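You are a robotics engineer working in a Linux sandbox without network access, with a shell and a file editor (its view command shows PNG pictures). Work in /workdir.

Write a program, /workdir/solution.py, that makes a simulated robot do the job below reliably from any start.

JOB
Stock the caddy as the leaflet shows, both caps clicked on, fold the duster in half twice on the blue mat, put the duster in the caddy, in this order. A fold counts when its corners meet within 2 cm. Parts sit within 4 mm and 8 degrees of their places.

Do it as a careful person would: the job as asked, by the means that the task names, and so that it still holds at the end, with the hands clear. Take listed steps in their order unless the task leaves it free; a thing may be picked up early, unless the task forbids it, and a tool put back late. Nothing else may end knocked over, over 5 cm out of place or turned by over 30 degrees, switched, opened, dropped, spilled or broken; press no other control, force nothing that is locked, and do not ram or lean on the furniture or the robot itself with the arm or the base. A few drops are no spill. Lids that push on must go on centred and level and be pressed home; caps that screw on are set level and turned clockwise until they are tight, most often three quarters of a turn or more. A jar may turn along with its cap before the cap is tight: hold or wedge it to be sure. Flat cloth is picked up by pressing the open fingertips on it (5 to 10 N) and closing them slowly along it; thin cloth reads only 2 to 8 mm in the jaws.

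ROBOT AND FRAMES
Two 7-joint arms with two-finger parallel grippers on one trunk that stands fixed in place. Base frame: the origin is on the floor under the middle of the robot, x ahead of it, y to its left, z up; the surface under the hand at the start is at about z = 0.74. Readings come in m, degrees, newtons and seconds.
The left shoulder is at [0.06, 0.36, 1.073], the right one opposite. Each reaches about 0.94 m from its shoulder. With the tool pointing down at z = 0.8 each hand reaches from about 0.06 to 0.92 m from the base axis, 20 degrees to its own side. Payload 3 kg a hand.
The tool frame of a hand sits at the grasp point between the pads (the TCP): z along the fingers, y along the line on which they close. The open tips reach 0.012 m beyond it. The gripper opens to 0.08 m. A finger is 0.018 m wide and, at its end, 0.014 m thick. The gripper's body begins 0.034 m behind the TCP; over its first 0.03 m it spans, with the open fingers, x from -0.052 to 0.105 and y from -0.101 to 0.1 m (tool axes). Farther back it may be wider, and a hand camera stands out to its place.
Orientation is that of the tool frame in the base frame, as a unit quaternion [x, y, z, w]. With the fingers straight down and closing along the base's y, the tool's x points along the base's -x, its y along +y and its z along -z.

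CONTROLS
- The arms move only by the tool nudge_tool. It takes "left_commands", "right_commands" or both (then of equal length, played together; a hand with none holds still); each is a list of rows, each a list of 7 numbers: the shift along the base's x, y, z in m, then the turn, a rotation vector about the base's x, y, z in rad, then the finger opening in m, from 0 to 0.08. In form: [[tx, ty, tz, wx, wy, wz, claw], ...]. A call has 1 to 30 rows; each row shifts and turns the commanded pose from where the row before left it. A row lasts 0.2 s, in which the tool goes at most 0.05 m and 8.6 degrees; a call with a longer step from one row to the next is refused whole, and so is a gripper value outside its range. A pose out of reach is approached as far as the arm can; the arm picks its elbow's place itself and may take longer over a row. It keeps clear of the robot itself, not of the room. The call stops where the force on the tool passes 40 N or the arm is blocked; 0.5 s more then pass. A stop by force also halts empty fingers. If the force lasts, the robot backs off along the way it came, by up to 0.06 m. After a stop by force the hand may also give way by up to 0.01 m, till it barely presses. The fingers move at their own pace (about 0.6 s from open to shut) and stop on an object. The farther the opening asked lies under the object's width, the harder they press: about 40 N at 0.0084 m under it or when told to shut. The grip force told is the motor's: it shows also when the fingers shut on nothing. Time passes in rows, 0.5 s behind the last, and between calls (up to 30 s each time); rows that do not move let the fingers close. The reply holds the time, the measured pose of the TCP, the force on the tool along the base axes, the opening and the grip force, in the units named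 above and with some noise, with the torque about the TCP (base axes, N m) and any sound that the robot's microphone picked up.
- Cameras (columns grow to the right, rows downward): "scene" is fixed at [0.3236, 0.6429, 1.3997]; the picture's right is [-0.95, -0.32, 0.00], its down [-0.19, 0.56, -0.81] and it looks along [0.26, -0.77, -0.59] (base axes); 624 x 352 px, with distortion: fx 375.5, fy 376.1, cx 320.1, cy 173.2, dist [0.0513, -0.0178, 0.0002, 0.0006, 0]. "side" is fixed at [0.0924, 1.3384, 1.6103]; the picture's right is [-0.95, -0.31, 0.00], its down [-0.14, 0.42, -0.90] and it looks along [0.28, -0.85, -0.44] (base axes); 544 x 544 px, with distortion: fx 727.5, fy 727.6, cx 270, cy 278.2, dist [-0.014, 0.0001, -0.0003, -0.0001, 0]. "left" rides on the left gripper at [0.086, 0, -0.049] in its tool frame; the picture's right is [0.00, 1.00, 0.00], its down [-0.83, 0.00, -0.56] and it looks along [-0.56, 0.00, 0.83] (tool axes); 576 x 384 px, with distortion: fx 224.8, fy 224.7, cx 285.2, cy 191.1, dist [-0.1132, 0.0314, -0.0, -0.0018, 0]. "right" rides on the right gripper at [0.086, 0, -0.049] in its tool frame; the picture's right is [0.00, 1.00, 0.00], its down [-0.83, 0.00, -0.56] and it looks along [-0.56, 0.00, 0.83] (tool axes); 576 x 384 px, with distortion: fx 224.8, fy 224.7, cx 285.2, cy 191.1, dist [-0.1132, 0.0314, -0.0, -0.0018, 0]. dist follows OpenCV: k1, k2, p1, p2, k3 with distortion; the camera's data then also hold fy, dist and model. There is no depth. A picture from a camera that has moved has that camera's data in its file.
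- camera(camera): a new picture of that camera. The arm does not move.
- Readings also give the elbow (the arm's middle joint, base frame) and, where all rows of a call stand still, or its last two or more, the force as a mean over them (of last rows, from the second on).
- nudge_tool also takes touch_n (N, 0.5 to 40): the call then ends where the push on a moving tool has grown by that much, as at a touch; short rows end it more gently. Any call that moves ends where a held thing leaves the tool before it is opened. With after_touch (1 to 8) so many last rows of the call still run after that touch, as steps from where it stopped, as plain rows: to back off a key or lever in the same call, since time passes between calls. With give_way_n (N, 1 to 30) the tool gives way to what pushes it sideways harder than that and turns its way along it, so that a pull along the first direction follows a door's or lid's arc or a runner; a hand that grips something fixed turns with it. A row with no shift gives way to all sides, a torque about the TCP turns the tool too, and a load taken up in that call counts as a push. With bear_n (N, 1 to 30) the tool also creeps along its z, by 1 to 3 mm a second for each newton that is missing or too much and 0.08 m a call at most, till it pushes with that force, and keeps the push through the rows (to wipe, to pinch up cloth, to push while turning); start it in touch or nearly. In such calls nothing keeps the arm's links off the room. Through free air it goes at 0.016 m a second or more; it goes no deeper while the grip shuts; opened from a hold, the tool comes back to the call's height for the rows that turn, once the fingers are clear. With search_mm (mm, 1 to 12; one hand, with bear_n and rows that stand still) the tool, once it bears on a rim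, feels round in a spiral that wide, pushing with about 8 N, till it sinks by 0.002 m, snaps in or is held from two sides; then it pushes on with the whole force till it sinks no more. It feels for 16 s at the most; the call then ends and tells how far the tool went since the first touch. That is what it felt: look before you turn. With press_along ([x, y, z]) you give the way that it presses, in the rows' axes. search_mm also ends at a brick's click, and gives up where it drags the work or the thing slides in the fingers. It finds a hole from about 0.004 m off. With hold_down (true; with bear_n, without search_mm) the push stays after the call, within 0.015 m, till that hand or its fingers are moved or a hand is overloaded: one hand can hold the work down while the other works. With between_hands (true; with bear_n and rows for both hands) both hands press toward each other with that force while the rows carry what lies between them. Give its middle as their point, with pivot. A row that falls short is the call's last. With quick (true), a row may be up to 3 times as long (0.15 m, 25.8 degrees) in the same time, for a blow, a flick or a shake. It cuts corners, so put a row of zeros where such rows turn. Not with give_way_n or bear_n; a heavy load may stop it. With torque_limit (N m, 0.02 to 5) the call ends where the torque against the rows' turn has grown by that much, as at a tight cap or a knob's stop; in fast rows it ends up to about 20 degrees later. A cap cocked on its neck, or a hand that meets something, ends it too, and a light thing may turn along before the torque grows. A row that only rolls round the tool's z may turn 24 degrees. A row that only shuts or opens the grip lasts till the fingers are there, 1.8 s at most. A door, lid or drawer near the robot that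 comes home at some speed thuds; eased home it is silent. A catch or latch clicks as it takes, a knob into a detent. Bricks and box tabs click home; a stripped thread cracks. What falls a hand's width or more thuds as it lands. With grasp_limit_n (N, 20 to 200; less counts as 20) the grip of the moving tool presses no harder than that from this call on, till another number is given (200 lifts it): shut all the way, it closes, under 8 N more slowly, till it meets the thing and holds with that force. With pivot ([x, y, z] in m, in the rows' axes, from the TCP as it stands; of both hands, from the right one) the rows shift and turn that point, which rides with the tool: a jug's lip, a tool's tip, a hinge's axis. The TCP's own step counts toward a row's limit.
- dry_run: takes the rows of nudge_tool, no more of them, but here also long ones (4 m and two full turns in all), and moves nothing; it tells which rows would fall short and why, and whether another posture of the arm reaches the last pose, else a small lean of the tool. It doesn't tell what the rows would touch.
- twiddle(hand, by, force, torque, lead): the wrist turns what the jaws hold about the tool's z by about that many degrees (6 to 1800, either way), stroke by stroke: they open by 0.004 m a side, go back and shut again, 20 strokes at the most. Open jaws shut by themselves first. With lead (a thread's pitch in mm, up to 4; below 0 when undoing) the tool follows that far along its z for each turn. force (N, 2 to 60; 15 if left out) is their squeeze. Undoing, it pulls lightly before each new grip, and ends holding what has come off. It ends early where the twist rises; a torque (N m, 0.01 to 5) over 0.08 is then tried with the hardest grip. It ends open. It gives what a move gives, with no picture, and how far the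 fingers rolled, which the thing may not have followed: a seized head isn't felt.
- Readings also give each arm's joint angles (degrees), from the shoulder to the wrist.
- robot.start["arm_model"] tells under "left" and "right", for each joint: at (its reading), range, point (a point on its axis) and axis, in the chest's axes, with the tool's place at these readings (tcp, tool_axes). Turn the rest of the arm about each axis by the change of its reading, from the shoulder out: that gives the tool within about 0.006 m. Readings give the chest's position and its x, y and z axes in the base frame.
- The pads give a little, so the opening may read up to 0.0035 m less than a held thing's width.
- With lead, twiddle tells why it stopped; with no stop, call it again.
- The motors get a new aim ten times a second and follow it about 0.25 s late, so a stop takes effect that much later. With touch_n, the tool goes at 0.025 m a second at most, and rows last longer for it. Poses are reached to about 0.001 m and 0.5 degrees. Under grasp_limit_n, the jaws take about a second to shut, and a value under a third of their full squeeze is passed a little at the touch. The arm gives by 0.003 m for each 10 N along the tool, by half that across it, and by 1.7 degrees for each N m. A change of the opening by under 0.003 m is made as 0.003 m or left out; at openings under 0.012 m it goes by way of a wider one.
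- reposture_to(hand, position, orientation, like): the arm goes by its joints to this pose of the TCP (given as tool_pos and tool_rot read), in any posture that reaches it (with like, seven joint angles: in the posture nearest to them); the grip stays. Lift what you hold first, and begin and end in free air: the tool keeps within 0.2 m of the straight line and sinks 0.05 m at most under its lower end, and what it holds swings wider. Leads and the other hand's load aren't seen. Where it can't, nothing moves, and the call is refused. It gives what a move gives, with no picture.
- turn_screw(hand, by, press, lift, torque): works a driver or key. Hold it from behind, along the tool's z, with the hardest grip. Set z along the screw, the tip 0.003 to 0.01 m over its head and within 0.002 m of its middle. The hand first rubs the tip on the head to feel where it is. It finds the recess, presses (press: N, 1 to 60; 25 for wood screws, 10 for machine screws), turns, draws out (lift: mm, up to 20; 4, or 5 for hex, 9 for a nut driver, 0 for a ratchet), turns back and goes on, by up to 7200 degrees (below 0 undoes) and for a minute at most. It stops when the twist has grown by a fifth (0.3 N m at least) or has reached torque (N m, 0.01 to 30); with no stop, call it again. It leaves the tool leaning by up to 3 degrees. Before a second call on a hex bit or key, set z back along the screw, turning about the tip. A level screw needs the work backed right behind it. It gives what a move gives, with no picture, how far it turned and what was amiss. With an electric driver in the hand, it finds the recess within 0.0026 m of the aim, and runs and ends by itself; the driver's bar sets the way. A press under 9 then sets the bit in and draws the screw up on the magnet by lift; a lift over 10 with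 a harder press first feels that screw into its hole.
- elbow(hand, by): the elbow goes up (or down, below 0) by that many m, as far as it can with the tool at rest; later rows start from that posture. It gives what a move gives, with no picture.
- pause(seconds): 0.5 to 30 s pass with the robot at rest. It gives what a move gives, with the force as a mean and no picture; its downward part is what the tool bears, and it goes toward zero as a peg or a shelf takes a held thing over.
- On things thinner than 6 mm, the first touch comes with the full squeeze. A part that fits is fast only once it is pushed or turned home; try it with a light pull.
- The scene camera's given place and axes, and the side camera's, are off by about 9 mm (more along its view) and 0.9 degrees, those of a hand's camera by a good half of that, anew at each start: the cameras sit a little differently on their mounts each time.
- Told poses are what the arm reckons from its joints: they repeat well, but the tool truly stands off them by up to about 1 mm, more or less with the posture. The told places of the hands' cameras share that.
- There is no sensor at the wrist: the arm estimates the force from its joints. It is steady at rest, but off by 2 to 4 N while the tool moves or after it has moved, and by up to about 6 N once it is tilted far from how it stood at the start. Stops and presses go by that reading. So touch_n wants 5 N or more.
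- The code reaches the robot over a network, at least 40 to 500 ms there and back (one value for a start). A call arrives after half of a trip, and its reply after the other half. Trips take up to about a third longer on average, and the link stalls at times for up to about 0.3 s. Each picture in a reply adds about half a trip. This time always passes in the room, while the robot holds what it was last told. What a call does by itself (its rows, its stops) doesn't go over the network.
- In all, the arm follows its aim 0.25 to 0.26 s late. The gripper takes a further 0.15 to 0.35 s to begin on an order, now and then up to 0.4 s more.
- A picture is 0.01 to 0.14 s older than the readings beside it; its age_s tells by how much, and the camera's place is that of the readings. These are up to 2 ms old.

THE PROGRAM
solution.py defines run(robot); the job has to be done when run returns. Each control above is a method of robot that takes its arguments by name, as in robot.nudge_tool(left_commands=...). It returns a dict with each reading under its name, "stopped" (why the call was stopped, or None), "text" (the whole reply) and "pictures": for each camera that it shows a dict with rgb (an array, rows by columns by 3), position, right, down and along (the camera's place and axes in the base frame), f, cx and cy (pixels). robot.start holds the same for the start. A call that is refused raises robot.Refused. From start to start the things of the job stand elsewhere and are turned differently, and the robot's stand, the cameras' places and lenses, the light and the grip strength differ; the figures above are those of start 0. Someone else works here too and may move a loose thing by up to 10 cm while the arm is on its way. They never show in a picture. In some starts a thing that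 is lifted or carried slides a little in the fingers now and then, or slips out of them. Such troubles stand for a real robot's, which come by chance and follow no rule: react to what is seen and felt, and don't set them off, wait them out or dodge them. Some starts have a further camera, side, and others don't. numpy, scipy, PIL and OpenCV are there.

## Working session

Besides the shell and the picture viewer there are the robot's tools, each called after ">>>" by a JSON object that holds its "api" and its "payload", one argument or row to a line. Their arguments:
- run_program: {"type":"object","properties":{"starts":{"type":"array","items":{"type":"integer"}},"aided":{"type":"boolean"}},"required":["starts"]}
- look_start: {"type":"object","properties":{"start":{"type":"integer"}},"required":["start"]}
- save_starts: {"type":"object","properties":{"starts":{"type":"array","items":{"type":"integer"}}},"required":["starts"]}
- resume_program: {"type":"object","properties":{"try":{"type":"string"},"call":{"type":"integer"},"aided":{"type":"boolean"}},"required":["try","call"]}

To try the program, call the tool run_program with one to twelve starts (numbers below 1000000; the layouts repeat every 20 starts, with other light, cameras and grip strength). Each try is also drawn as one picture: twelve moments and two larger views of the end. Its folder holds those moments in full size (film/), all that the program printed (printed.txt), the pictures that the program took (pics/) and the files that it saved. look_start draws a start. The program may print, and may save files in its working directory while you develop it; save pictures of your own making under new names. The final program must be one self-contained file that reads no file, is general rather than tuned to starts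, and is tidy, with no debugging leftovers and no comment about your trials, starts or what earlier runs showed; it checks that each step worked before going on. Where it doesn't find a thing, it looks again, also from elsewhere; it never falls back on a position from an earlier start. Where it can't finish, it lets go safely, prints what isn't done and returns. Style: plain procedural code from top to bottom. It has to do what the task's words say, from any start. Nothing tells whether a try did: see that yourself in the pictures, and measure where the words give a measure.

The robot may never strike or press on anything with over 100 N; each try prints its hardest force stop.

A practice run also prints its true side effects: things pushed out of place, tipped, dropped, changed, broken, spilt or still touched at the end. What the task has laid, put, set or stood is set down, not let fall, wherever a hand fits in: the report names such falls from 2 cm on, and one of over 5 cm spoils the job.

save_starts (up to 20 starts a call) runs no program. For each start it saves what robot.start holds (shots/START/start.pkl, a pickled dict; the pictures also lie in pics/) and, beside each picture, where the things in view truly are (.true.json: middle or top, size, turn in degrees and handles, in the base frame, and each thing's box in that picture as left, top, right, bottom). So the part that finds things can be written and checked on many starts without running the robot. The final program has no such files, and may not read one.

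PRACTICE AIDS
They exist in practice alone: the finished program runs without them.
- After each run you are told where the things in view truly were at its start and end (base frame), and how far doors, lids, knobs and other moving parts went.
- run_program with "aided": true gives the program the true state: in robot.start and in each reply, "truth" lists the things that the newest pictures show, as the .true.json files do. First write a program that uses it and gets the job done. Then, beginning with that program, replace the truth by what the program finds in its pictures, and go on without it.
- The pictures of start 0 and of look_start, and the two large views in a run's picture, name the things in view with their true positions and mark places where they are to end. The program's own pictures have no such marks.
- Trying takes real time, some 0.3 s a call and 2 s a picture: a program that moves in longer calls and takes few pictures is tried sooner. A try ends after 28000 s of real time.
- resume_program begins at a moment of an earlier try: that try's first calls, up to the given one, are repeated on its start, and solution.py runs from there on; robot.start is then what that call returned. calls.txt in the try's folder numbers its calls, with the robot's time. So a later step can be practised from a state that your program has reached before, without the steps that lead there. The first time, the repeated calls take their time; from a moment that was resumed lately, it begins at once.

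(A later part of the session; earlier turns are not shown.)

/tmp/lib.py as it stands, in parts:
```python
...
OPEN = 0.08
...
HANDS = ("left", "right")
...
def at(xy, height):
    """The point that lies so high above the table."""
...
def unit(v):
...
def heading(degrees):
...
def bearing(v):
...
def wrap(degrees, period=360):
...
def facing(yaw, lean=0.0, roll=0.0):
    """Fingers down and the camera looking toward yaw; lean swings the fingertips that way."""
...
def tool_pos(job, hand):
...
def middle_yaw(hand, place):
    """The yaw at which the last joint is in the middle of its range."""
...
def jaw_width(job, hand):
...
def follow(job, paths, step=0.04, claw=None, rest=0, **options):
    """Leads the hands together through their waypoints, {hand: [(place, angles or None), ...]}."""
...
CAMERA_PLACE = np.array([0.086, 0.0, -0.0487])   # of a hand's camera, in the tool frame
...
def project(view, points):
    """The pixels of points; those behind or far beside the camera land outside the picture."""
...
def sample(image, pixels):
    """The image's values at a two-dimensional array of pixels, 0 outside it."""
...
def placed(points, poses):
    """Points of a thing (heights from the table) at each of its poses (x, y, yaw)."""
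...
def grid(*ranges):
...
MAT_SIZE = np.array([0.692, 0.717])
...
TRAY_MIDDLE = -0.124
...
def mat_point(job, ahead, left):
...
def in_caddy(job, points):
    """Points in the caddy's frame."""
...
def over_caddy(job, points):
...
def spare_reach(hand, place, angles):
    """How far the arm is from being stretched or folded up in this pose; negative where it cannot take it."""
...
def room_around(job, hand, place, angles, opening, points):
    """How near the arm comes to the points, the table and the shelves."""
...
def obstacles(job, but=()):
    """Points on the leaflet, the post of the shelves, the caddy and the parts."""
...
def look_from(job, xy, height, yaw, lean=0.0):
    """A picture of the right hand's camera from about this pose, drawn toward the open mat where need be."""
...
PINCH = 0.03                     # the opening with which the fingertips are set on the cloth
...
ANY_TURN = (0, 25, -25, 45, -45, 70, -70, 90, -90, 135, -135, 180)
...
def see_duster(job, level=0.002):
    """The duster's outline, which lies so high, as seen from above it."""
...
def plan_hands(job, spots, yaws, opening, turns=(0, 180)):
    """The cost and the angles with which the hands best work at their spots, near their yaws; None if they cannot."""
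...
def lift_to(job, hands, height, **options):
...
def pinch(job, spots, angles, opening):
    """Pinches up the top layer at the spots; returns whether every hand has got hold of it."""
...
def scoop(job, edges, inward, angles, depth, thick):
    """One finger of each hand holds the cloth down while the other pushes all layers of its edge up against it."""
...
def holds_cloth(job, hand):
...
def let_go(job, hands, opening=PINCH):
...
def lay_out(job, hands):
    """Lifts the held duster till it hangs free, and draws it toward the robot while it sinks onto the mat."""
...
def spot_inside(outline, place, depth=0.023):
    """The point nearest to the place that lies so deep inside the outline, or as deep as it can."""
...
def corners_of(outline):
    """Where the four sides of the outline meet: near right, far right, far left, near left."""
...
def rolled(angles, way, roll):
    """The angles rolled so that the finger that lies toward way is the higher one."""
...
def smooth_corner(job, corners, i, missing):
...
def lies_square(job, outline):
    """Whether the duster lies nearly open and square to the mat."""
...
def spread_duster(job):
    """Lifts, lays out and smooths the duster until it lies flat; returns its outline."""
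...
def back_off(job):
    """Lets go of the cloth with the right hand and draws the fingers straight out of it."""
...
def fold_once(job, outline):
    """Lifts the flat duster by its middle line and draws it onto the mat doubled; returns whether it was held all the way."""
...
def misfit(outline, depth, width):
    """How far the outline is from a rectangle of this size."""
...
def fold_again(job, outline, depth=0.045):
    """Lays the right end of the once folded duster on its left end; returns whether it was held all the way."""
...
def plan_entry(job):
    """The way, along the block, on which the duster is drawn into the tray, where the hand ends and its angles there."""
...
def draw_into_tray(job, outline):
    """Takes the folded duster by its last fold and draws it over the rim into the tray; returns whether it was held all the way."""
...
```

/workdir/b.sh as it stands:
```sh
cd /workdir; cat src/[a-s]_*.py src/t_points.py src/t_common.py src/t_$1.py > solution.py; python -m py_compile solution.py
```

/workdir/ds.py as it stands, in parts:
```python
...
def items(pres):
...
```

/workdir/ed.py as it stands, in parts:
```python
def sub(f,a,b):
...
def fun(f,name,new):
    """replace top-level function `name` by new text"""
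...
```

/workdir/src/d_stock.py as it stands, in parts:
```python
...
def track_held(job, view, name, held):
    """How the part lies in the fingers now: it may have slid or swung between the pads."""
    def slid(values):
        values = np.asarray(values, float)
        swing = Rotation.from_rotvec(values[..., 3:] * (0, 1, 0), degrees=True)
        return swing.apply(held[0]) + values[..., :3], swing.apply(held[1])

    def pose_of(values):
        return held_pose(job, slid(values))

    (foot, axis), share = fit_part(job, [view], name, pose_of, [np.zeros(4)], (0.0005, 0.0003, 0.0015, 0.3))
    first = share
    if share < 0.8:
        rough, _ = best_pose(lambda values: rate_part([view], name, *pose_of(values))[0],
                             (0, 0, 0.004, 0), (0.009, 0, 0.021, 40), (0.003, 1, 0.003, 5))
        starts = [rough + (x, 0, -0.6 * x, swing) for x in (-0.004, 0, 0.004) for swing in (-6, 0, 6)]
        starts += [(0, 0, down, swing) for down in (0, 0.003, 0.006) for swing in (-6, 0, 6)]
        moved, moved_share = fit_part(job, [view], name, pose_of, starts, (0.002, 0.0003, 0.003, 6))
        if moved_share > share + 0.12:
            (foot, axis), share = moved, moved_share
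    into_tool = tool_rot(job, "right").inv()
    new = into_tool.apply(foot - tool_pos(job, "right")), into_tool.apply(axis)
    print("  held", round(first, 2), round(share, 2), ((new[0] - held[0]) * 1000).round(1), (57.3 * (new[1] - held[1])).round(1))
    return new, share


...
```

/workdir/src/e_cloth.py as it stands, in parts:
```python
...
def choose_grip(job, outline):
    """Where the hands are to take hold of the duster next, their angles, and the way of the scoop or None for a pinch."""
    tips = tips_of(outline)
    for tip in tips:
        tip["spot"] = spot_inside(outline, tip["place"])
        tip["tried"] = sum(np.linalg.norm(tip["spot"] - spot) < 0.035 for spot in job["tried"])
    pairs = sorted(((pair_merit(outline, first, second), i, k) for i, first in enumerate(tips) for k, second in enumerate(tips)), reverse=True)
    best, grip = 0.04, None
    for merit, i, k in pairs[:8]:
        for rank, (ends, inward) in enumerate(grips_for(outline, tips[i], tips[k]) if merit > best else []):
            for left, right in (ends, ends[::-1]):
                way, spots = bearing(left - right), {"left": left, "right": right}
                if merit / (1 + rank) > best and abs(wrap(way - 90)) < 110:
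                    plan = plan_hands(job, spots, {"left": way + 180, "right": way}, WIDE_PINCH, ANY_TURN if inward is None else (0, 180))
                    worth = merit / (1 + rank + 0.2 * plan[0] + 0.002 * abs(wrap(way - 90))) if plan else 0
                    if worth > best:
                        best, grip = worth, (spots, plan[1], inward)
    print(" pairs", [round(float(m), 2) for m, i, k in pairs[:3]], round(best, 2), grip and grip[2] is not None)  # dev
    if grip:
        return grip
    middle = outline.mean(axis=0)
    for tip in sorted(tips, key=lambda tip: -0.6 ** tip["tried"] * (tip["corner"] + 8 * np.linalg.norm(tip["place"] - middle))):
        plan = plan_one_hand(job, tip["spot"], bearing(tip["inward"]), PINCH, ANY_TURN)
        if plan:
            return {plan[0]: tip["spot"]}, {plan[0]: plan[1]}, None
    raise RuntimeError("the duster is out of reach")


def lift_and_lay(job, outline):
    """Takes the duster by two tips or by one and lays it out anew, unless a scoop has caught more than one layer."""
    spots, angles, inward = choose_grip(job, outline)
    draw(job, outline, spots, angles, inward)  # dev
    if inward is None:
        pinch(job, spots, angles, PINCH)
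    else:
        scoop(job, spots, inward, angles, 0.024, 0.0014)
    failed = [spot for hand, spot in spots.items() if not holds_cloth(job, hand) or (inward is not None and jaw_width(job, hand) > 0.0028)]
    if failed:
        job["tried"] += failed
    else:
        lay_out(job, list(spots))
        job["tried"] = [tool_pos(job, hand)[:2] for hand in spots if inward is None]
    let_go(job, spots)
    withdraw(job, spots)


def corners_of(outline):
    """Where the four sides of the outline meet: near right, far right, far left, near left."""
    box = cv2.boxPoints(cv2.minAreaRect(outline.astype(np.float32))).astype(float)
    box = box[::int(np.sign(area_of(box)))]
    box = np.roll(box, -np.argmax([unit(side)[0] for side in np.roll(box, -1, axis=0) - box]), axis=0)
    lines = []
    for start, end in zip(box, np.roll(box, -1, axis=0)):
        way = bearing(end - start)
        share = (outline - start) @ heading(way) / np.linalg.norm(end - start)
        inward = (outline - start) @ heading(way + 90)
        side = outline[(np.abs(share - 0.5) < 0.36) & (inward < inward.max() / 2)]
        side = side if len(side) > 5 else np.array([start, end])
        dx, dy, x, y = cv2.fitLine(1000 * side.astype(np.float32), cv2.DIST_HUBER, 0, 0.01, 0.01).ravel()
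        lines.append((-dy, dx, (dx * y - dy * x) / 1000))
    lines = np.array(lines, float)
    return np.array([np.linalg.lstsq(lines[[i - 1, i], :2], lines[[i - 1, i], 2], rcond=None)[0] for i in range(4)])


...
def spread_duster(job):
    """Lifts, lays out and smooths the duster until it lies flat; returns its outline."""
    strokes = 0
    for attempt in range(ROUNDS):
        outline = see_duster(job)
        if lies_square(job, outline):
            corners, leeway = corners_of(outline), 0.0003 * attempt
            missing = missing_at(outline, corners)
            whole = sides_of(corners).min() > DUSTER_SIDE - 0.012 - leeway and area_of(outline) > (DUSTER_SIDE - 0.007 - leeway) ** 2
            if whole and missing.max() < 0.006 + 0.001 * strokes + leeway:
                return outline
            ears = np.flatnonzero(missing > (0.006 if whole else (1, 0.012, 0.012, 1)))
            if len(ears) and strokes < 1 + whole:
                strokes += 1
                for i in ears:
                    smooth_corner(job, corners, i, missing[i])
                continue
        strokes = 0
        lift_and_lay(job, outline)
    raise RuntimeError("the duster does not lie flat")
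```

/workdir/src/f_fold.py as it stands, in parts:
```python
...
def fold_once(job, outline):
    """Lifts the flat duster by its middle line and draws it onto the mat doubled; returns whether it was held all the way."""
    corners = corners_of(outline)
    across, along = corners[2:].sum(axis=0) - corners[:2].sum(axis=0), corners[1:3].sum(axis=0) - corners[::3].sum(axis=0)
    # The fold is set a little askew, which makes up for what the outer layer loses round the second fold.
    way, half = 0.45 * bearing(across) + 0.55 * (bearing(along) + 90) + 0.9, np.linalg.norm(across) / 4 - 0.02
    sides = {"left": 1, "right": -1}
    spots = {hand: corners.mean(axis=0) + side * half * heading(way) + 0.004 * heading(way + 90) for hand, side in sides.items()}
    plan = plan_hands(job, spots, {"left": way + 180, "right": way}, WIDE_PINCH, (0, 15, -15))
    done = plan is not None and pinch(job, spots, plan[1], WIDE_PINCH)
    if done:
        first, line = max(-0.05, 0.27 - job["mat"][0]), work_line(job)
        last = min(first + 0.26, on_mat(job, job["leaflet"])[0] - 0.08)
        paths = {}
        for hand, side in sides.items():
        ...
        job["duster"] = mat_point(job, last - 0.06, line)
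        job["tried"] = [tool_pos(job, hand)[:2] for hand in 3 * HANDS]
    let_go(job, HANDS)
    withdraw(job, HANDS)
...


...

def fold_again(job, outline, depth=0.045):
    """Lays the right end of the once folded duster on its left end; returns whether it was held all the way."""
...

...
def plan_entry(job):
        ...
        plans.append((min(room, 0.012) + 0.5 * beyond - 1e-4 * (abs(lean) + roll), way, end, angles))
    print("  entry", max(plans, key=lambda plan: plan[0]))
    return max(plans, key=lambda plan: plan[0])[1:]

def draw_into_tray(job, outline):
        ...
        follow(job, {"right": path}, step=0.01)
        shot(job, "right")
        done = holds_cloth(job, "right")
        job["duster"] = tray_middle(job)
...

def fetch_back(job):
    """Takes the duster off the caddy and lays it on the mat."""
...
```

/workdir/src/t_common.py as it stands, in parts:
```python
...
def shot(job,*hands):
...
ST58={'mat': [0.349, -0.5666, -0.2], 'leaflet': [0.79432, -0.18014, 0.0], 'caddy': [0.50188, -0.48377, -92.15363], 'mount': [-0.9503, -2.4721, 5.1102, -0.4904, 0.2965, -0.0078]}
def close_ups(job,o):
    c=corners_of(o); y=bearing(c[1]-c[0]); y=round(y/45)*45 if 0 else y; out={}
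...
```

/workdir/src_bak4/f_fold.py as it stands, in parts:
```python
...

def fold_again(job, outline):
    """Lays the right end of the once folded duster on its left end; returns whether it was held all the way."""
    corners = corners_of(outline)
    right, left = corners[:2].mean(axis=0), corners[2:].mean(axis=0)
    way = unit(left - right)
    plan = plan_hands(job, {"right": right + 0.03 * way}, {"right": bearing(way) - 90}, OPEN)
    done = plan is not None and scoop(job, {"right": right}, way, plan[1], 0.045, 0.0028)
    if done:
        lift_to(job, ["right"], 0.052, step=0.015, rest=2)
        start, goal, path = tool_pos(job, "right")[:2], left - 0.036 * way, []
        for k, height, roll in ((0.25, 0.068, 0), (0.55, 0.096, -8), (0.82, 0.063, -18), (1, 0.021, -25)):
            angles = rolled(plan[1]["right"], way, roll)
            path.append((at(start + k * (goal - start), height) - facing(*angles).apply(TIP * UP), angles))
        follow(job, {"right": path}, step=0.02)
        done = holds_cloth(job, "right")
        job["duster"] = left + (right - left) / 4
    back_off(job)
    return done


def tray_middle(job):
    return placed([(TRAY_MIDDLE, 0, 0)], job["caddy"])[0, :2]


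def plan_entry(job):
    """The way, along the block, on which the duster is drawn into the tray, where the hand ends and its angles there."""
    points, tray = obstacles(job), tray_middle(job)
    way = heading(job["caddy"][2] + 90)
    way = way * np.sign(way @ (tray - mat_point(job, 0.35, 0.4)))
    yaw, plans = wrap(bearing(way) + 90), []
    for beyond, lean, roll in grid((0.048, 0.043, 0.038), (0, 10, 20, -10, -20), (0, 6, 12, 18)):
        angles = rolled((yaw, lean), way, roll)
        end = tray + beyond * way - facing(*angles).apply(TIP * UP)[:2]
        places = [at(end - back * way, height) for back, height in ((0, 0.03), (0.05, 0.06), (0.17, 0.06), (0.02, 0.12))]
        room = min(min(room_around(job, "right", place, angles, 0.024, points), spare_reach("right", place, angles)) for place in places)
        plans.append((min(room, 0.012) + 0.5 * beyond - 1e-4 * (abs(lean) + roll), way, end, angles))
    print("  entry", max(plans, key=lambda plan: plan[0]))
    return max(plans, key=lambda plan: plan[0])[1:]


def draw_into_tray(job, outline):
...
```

View /workdir/v/a.png

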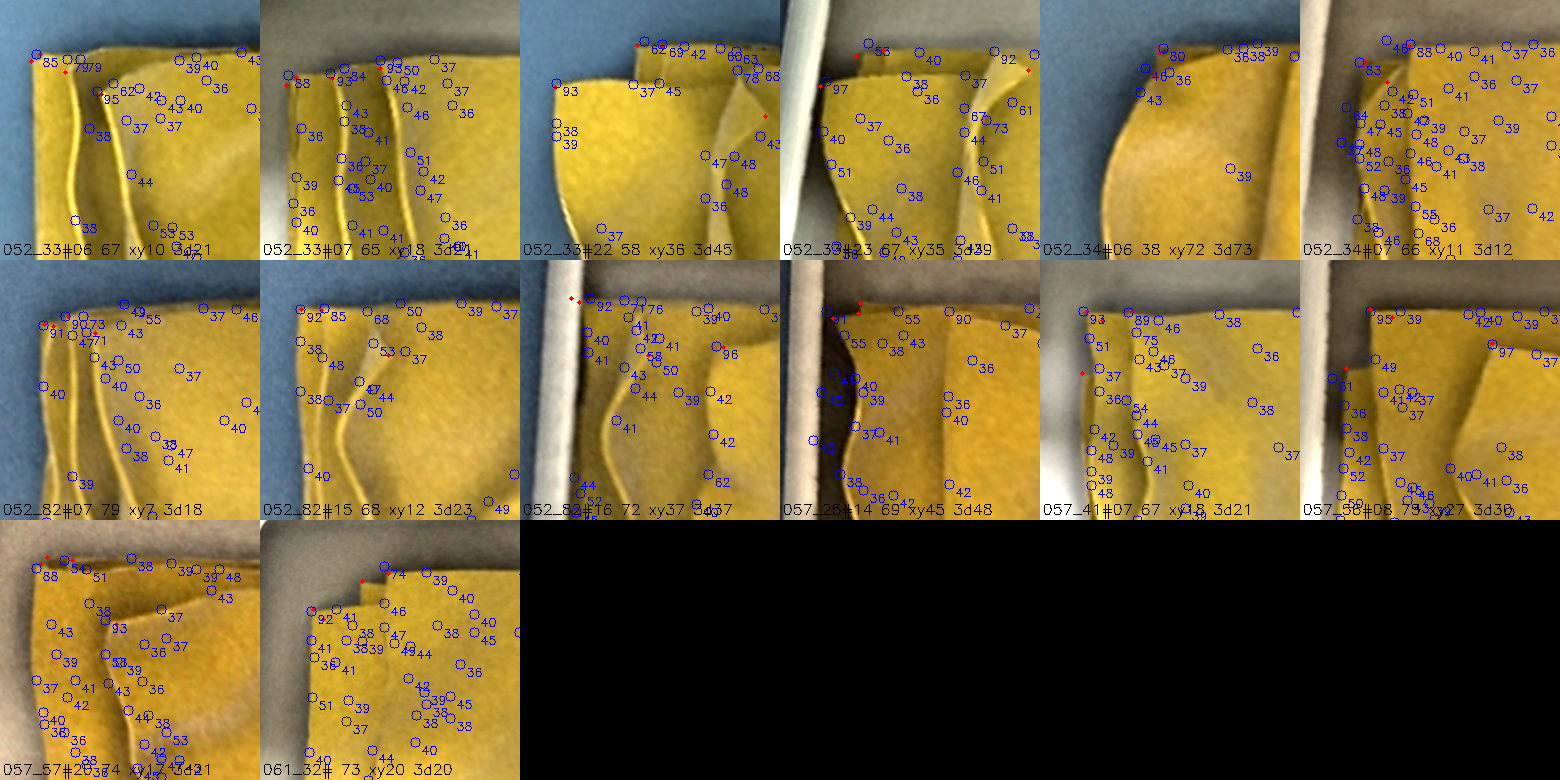

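```bash
cd /workdir; grep -H -B1 "^STOP.*held thing" runs/*/printed.txt | grep STOP | sed 's/runs\///; s/\/printed.txt:STOP//' | awk '{print $1,$2}' | tr '\n' ';' | cut -c1-2500; echo; sed -n 8,32p runs/057_start41/printed.txt | cut -c1-200
```

```text
015_start0 203.9;020_start30 229.0;020_start31 219.4;020_start58 273.7;020_start65 544.0;029_start50 87.4;029_start50 615.6;029_start58 206.3;030_start65 598.1;031_start32 595.8;031_start36 594.4;031_start37 382.4;031_start37 499.1;031_start37 507.0;031_start37 1175.2;031_start62 327.2;031_start62 1205.8;052_start25 223.7;052_start25 537.9;052_start25 739.2;052_start25 746.9;052_start25 804.9;052_start25 938.0;052_start25 998.2;052_start25 1466.1;052_start33 737.7;052_start34 172.3;052_start34 308.9;052_start34 678.6;052_start34 838.8;052_start34 944.8;052_start34 1016.6;052_start38 177.2;052_start38 855.8;052_start51 439.3;052_start51 506.4;052_start51 668.2;052_start51 740.1;052_start82 629.5;052_start90 780.6;052_start90 979.6;053_start32 396.4;053_start32 414.3;054_start32 408.1;055_start32 443.0;057_start25 234.8;057_start25 305.3;057_start25 374.8;057_start25 428.4;057_start25 678.3;057_start41 46.2;057_start41 298.7;057_start51 207.7;057_start56 197.1;057_start57 184.3;057_start57 242.5;057_start57 355.1;057_start57 491.8;057_start57 595.2;057_start90 309.9;

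hover screen spray [36.  0.] [ 0.7528 -0.2007  0.74  ] 0.73
  grip [ 0.7529 -0.2006  0.804 ] 0.0313
STOP 46.2 stopped in row 4 (right hand): the held thing left the tool; the commanded pose  
  seated screen spray [0. 0. 0.] 0.0
  search screen spray [ 0.7569 -0.2017  0.74  ] 0.8
  search screen spray [ 0.7564 -0.2017  0.74  ] 0.7
hover screen spray [-2.  0.] [ 0.7561 -0.2018  0.74  ] 0.84
  grip [ 0.7563 -0.2021  0.8035] 0.0304
  held 0.94 0.94 [0.4 0.2 0.1] [0.1 0.  0. ]
  over -4.0 [ 0.6667 -0.3855  0.0919]
  touch 0.0  [0.5 0.4 0. ]
  seated screen spray [0.9 0.8 0. ] 0.96
hover spray cap [ 51. -30.] [ 0.6898 -0.203   0.74  ] 0.82
  grip [ 0.6895 -0.2032  0.7576] 0.0241
  held 0.72 0.97 [ 1.3  0.1 -1. ] [ 2.3 -0.   1.4]
  over 49.0 [ 0.6661 -0.3853 -0.0182]
  touch 0.0018  [0.5 0.7 1.8]
NOTE 101.3 {'heard': 'snap'}
  pressed 0.0001 snap
  seated spray cap [ 0.8 -0.1  0. ] 0.77
hover swab tube [65.  0.] [ 0.6226 -0.2331  0.74  ] 0.71
  grip [ 0.6217 -0.2333  0.7942] 0.0249
  held 0.98 0.98 [ 0.6 -0.1  0.1] [-0.3  0.   0. ]
  over 67.0 [ 0.6662 -0.3855  0.0588]
  touch 0.0003  [1.  0.3 0.3]
```

```bash
cd /workdir && ls runs/057_start41; sed -n 24,34p runs/057_start41/calls.txt | cut -c1-200; grep -h "  held" runs/0[2-5]*/printed.txt | awk '$2<0.8 && $3>$2' | wc -l; grep "  held" runs/0[2-5]*/printed.txt | awk '$3<0.6 && $4>$3' | sed 's/runs\///; s/\/printed.txt://' | head -40; grep -c "  held" runs/0[2-5]*/printed.txt | awk -F: '{s+=$2} END {print s}'
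```

```text
calls.txt
close07.npz
film
film.png
pics
printed.txt
see01.npz
see01.png
see02.npz
see02.png
see03.npz
see03.png
see04.npz
see04.png
see05.npz
see05.png
see06.npz
see06.png
see07.npz
see07.png
solution.py
24 46.2 s nudge_tool
25 48.2 s nudge_tool
26 49.3 s nudge_tool
27 49.5 s camera
28 52.7 s nudge_tool
29 52.9 s camera
30 56.0 s nudge_tool
31 56.2 s camera
32 60.4 s nudge_tool
33 60.6 s camera
34 63.3 s nudge_tool
6
020_start42  held 0.25 0.53 [-36.   -0.6 -16.5] [23.9 -0.   7. ]
020_start42  held 0.38 0.55 [-2.  -0.3  2.3] [0.9 0.  0.5]
200
```

```bash
cd /workdir && sed -n 19,24p runs/057_start41/calls.txt; grep "  held" runs/0[0-9]*/printed.txt | python -c "
import sys,re
for l in sys.stdin:
    v=list(map(float,re.findall(r'-?\d+\.\d*',l.split('held')[1])))
    if len(v)==8 and (max(map(abs,v[2:5]))>2 or max(map(abs,v[5:]))>3): print(l.split('/')[1],v)
"; grep -H "  seated" runs/*/printed.txt | awk '$NF<0.5' | sed 's/runs\///; s/\/printed.txt://' | head -30; grep -c "^STOCKED" runs/*/printed.txt | grep -c ":1"
```

```text
19 30.2 s camera
20 40.5 s nudge_tool
21 40.7 s camera
22 43.2 s nudge_tool
23 44.8 s nudge_tool
24 46.2 s nudge_tool
009_start10 [0.44, 0.66, 2.9, 0.0, -5.1, 2.3, 0.0, -0.3]
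009_start4 [0.67, 0.9, 3.2, 0.0, -1.3, -3.5, 0.0, -0.8]
012_start129 [0.43, 0.59, -10.5, 0.0, -6.5, 18.2, 0.0, 3.0]
012_start129 [0.32, 1.0, 10.5, -0.0, 6.5, -18.6, -0.0, -3.0]
012_start44 [0.52, 0.7, -1.1, 0.0, 3.4, -2.4, 0.0, 0.0]
012_start58 [0.35, 0.55, -14.7, -0.0, 6.5, -9.2, 0.0, 4.3]
012_start58 [0.48, 0.65, 3.5, -0.0, 1.3, 9.7, -0.0, -4.6]
012_start58 [0.32, 0.5, -5.9, -0.0, 0.4, 15.0, 0.0, -3.3]
012_start94 [0.48, 0.9, -13.4, -0.0, -0.4, 10.4, 0.0, 0.9]
012_start94 [0.39, 0.95, 14.9, 0.0, -0.2, -10.7, 0.0, -0.9]
020_start27 [0.6, 0.6, 1.9, -0.0, -1.0, -7.1, -0.0, 3.2]
020_start42 [0.38, 0.38, -4.2, -0.6, -1.4, 3.7, -0.0, 0.1]
020_start42 [0.25, 0.53, -36.0, -0.6, -16.5, 23.9, -0.0, 7.0]
020_start42 [0.38, 0.55, -2.0, -0.3, 2.3, 0.9, 0.0, 0.5]
020_start58 [0.85, 0.85, 1.2, 0.0, -0.7, -4.7, -0.0, 1.9]
029_start46 [0.87, 0.87, 0.4, -0.2, 3.1, 0.1, -0.0, 0.0]
029_start58 [0.89, 0.89, 0.9, -0.2, -2.5, 0.3, 0.0, -0.1]
031_start21 [0.68, 1.0, 2.3, 0.4, 6.1, 0.9, 0.0, 0.0]
052_start34 [0.79, 0.79, 4.6, 0.1, -0.6, -0.6, -0.0, 0.2]
052_start38 [1.0, 1.0, 0.9, -0.1, 5.8, -0.2, -0.0, 0.0]
057_start25 [0.68, 0.88, -0.2, -0.5, 4.7, -0.2, 0.0, 0.0]
029_start42  seated spray cap [ 1.4 -1.2  0. ] 0.23
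029_start50  seated swab tube [0. 0. 0.] 0.0
031_start70  seated spray cap [1.3 0.2 0. ] 0.3
052_start34  seated key cleaner [0. 0. 0.] 0.0
052_start38  seated key cleaner [0. 0. 0.] 0.0
057_start41  seated screen spray [0. 0. 0.] 0.0
30
```

```bash
cd /workdir && for r in 029_start50 052_start34 052_start38; do grep -m1 -B2 -A5 "^STOP.*held thing" runs/$r/printed.txt | cut -c1-110; done; grep -h "^STOP.*held thing" runs/05[27]*/printed.txt -B1 | grep -v "^--" | cut -c1-70 | sed -n 1,24p
```

```text
hover swab tube [38. 10.] [ 0.8609 -0.3502  0.74  ] 0.97
  grip [ 0.8606 -0.3501  0.7945] 0.0253
STOP 87.4 stopped in row 1 (right hand): the held thing left the tool; the commanded pose is now the measured 
NOTE 87.4 {'heard': 'thud'}
  seated swab tube [0. 0. 0.] 0.0
  search swab tube [ 0.8618 -0.3502  0.74  ] 0.73
  search swab tube [ 0.8611 -0.3496  0.74  ] 0.73
hover swab tube [38. 10.] [ 0.8605 -0.3493  0.74  ] 0.96
hover key cleaner [78.  0.] [ 0.7664 -0.3234  0.74  ] 0.84
  grip [ 0.7665 -0.323   0.7981] 0.0172
STOP 172.3 stopped in row 4 (right hand): the held thing left the tool; the commanded pose is now the measured
  seated key cleaner [0. 0. 0.] 0.0
  search key cleaner [ 0.4707 -0.3408  0.74  ] 0.43
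  search key cleaner [ 0.8236 -0.246   0.74  ] 0.25
  search key cleaner [ 0.7634 -0.3233  0.74  ] 0.9
hover key cleaner [-35.   0.] [ 0.7641 -0.3233  0.74  ] 0.91
hover key cleaner [-1.  0.] [ 0.6959 -0.2833  0.74  ] 0.92
  grip [ 0.6959 -0.284   0.7983] 0.0171
STOP 177.2 stopped in row 5 (right hand): the held thing left the tool; the commanded pose is now the measured
NOTE 177.2 {'heard': 'thud'}
  seated key cleaner [0. 0. 0.] 0.0
  search key cleaner [0.9276 0.0837 0.74  ] 0.31
  search key cleaner [ 0.7547 -0.2471  0.74  ] 0.17
  search key cleaner [ 0.6964 -0.2841  0.74  ] 0.9
  pinched 215.7 [0.0, 0.0022]
STOP 223.7 stopped in row 4 (left hand): the held thing left the tool;
 grip {'left': ([0.505, 0.09], [-91.0, 0.0, 0.0]), 'right': ([0.5, -0.
STOP 537.9 stopped in row 3 (left hand): the held thing left the tool;
 grip {'left': ([0.602, 0.086], [-90.0, 0.0, 0.0]), 'right': ([0.602, 
STOP 739.2 stopped in row 4 (left hand): the held thing left the tool;
  pinched 739.2 [0.0, 0.0016]
STOP 746.9 stopped in row 4 (left hand): the held thing left the tool;
NOTE 789.1 {'left hand out of reach, approached as far as the arm can'
STOP 804.9 stopped in row 4 (right hand): the held thing left the tool
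 grip {'left': ([0.642, 0.035], [-87.0, 0.0, 0.0]), 'right': ([0.65, -
STOP 938.0 stopped in row 4 (left hand): the held thing left the tool;
 grip {'left': ([0.615, 0.094], [-81.0, 0.0, 0.0]), 'right': ([0.647, 
STOP 998.2 stopped in row 4 (right hand): the held thing left the tool
 grip {'left': ([0.619, -0.112], [-174.0, 10.0, 0.0]), 'right': ([0.45
STOP 1466.1 stopped in row 4 (left hand): the held thing left the tool
  pinched 731.2 [0.0027, 0.0021]
STOP 737.7 stopped in row 8 (left hand): the held thing left the tool;
  grip [ 0.7665 -0.323   0.7981] 0.0172
STOP 172.3 stopped in row 4 (right hand): the held thing left the tool
 grip {'left': ([0.679, 0.085], [-91.0, 0.0, 0.0]), 'right': ([0.677, 
STOP 308.9 stopped in row 3 (right hand): the held thing left the tool
 grip {'left': ([0.54, 0.051], [-90.0, 0.0, 0.0]), 'right': ([0.54, -0
STOP 678.6 stopped in row 4 (right hand): the held thing left the tool
```

```bash
cd /workdir && grep -h "  pressed" runs/*/printed.txt | grep -vc snap; grep -h "  pressed" runs/*/printed.txt | wc -l; grep -h "  searched" runs/0[2-6]*/printed.txt | wc -l; cp -r src src_bak5; python - <<'E'
from ed import *
fun('f','layer_corners','')
fun('f','fold_again','''def fold_again(job, outline):
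    """Lays the right end of the once folded duster on its left end; returns whether it was held all the way."""
    corners = corners_of(outline)
    right, left = corners[:2].mean(axis=0), corners[2:].mean(axis=0)
    way = unit(left - right)
    plan = plan_hands(job, {"right": right + 0.02 * way}, {"right": bearing(way) - 90}, OPEN)
    done = plan is not None and scoop(job, {"right": right}, way, plan[1], 0.028, 0.0028)
    if done:
        lift_to(job, ["right"], 0.052, step=0.015, rest=2)
        start, goal = tool_pos(job, "right")[:2], left - 0.0225 * way
        follow(job, {"right": [(at(start + k * (goal - start), height), rolled(plan[1]["right"], way, roll)) for k, height, roll
                               in ((0.25, 0.08, 0), (0.55, 0.108, -8), (0.82, 0.074, -18), (1, 0.032, -25))]}, step=0.02)
        done = holds_cloth(job, "right")
        job["duster"] = left + (right - left) / 4
    back_off(job)
    return done


def layer_corners(view, place, ways):
    """The corners of the layers that show round a place: points from which edges run about along both ways."""
    steps, inner, length = np.arange(-0.02, 0.07, 0.0004), np.s_[125:, 125:], 40
    points = place + np.c_[grid(steps, steps) @ ways, np.zeros(len(steps) ** 2)].reshape(len(steps), len(steps), 3)
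    pixels = project(view, points)
    light = np.log(sample(view["smooth"], pixels)[..., :2].mean(axis=2) + 8)
    blueness = sample(view["tint"], pixels)[..., 1]
    cloth = blueness < 0.6 * np.median(blueness[inner])

    def slope(image, blur):
        return np.array([ndimage.gaussian_filter(image, blur, order) for order in ((1, 0), (0, 1))])

    def along_edge(turn, order):
        edge = np.tensordot(heading(turn + 90)[::order], rise, 1)
        return np.mean([np.roll(edge, -np.rint(k * heading(turn)[::order]).astype(int), (0, 1)) for k in range(2, length)], axis=0)

    rise = slope(light, 1) - slope(light, 4)
    rise = np.where(ndimage.minimum_filter(cloth, 5), rise / (GR * np.median(np.abs(rise[0][inner])) + 1e-4), slope(6.0 * cloth, 1))
    rise /= np.maximum(np.linalg.norm(rise, axis=0), 1)
    first, second = ([along_edge(order * turn, order) for turn in range(-32, 33, 4)] for order in (1, -1))
    rating = np.minimum(first, ndimage.maximum_filter1d(second, 13, axis=0)).max(axis=0)
    rating = ndimage.gaussian_filter(rating, 1)[:-length, :-length]
    global RR; RR = rating, light  # dev
    return points[:-length, :-length][(rating == ndimage.maximum_filter(rating, 13)) & (rating > TH), :2]


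def corner_gap(job, corners, level):
    """How far apart the corners of the layers lie at the last of these corners, seen at a slant from close by."""
    ways = np.array([unit(corners[2] - corners[3]), unit(corners[0] - corners[3])])
    points, middle = obstacles(job), middle_yaw("right", corners[3])
    for lean, turn in grid((0, -12, -24, -36), (55, 20, 90)):
        yaw = middle + wrap(bearing(ways[1]) + turn - middle)
        camera = facing(yaw, lean).apply(CAMERA_PLACE)
        place = at(corners[3] + (0.008 - (0.047 + camera[2]) * np.array([0.14, 0.42])) @ ways - camera[:2], 0.055)
        if room_around(job, "right", place, (yaw, lean), OPEN, points) > 0.015 and spare_reach("right", place, (yaw, lean)) > 0:
            break
    view = look_from(job, place, 0.055, yaw, lean)
    found = layer_corners(view, at(corners[3], level), ways)
    keep(job, view, corners, level, ways, found)  # dev
    return np.linalg.norm(found[:, None] - found, axis=2).max() if len(found) else np.inf
''')
fun('f','fetch_back','''def shake_out(job, outline):
    """Lifts the top layer of the duster by the corner away from the caddy's block, and lays it out on the mat."""
    free = placed([(-0.3, 0.2, 0)], job["caddy"])[0, :2] if over_caddy(job, outline).any() else mat_point(job, 0, MAT_SIZE[1])
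    for place in sorted(outline[::8], key=lambda place: np.linalg.norm(place - free)):
        spot = spot_inside(outline, place, 0.038)
        plan = plan_hands(job, {"right": spot}, {"right": bearing(job["duster"] - spot)}, PINCH, ANY_TURN)
        if plan:
            if pinch(job, {"right": spot}, plan[1], PINCH):
                lay_out(job, ["right"])
            break
    let_go(job, ["right"])
    job["tried"] = [tool_pos(job, "right")[:2]]
''')
sub('f','''        shot(job, "right")
''','')
sub('f','''    print("  entry", max(plans, key=lambda plan: plan[0]))
''','')
sub('f','''        job["tried"] = [tool_pos(job, hand)[:2] for hand in 3 * HANDS]
''','')
sub('e','''def corners_of(outline):
    """Where the four sides of the outline meet: near right, far right, far left, near left."""''','''def corners_of(outline, yaw=0):
    """Where the four sides of the outline meet, looking toward yaw: near right, far right, far left, near left."""''')
sub('e','[unit(side)[0] for side','[unit(side) @ heading(yaw) for side')
sub('e','''< 0.035 for spot in job["tried"])''','''< 0.045 for spot in job["tried"])''')
sub('e','''        outline = see_duster(job)
        if lies_square(job, outline):''','''        outline = see_duster(job)
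        if over_caddy(job, outline).any():
            shake_out(job, outline)
            continue
        if lies_square(job, outline):''')
sub('e','''    failed = [spot for hand, spot in spots.items() if not holds_cloth(job, hand) or (inward is not None and jaw_width(job, hand) > 0.0028)]
    if failed:''','''    doubled = inward is not None and max(jaw_width(job, hand) for hand in spots) > 0.0028
    failed = [spot for hand, spot in spots.items() if doubled or not holds_cloth(job, hand)]
    if failed:''')
fun('t','close_ups','''def keep(job,v,c,level,ways,found):
    job['m']=job.get('m',0)+1; C=np.array(job['T'].get('own_corners',np.zeros((4,3)))); G=C[:,None]-C
    np.savez_compressed(f"close{job['m']:02d}.npz",c=c[3],level=level,ways=ways,corners=C,rgb=job['rgb'],place=v['place'],axes=v['axes'],lens=v['lens'],dist=v['dist'],balance=np.append(*job['balance']['right']))
    print('GAP',job['m'],round(1000*np.linalg.norm(found[:,None]-found,axis=2).max(initial=0),1),'xy',round(1000*np.linalg.norm(G[...,:2],axis=2).max()),'3d',round(1000*np.linalg.norm(G,axis=2).max()))
GR=5.5; TH=0.62''')
fun('t','cloth','''def cloth(job,tries=5,need=3):
    for _ in range(tries):
        if job['now']['clock']>1100: break
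        if not fold_once(job,spread_duster(job)): continue
        o=see_duster(job); m=misfit(o,0.136,0.276); print('FOLD1',round(m,3))
        if m>0.012 or not fold_again(job,o):
            job['tried']=[spot_inside(o,c) for c in corners_of(o)[[0,3,1,2,1,2,1,2]]]; continue
        o=see_duster(job); m=misfit(o,0.137,0.139); print('FOLD2',round(m,3))
        if m>0.025: shake_out(job,o); continue
        corner_gap(job,corners_of(o),.006)
        smooth_corner(job,corners_of(o),3,0)
        o=see_duster(job); m=misfit(o,0.137,0.139); print('TIDY',round(m,3))
        corner_gap(job,corners_of(o),.006)
        for k in range(3):
            ok=draw_into_tray(job,o); o=see_duster(job,0.006 if ok else 0.002)
            if ok or over_caddy(job,o).any(): break
        print('TRAY',ok,round(misfit(o,0.137,0.139),3),(np.abs(in_caddy(job,o)-(TRAY_MIDDLE,0)).max(0)*1000).round())
        corner_gap(job,corners_of(o,plan_entry(job)[2][0]),.01)
        need-=1
        if need<=0: break
    print('END')''')
E
sh b.sh all
```

```text
7
72
11
```

```bash
cd /workdir && grep "  pressed" runs/*/printed.txt | grep -v snap | sed 's/runs\///; s/\/printed.txt://'; grep -B1 "  searched" runs/0[2-6]*/printed.txt | grep -v '^--' | sed 's/runs\///; s/\/printed.txt.//' | cut -c1-80
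```

```text
012_start58  pressed -0.0058 
012_start58  pressed -0.006 
012_start58  pressed -0.0058 
020_start27  pressed 0.0001 
020_start27  pressed 0.0001 
020_start27  pressed 0.0003 
020_start27  pressed 0.0001 
020_start27NOTE 80.0 {'the right tool went since the first touch': [0.0, -0.0015
020_start27  searched 0.0009  [ 0.4 -2.   0.9]
020_start27NOTE 98.2 {'the right tool went since the first touch': [-0.0013, -0.
020_start27  searched 0.0011  [-0.5 -1.4  1.1]
020_start27NOTE 113.8 {'the right tool went since the first touch': [-0.0002, -0
020_start27  searched 0.0013  [ 0.9 -1.9  1.3]
020_start31NOTE 135.4 {'heard': 'snap'}
020_start31  searched -0.0001 snap [-1.   2.9 -0.1]
020_start42NOTE 75.1 {'the right tool went since the first touch': [0.0004, 0.00
020_start42  searched 0.0196  [ 2.4  1.7 19.6]
020_start42NOTE 103.6 {'the right tool went since the first touch': [0.0029, 0.0
020_start42  searched 0.0227  [ 3.8  5.  22.7]
020_start42NOTE 132.1 {'the right tool went since the first touch': [0.0026, 0.0
020_start42  searched 0.0224  [ 2.8  6.2 22.4]
020_start42NOTE 160.9 {'the right tool went since the first touch': [0.0039, 0.0
020_start42  searched 0.0193  [ 4.3  5.3 19.3]
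052_start33NOTE 107.2 {'heard': 'snap'}
052_start33  searched 0.0003 snap [-1.6  0.9  0.3]
057_start24NOTE 92.5 {'the right tool went since the first touch': [-0.0008, 0.0
057_start24  searched -0.0012 snap [ 0.2  3.2 -1.2]
057_start25NOTE 167.6 {'the right tool went since the first touch': [-0.0004, -0
057_start25  searched -0.0005  [-0.5 -1.2 -0.5]
```

```bash
cd /workdir
python - <<'E'
from ed import *
import re
s=open('src/d_stock.py').read()
s=re.sub(r'(?m)^(\s+print\(.*\))$',r'\1  # dev',s).replace("    first = share\n","    first = share  # dev\n")
open('src/d_stock.py','w').write(s)
E
sh b.sh all; grep -c "# dev" solution.py
```

```text
23
```

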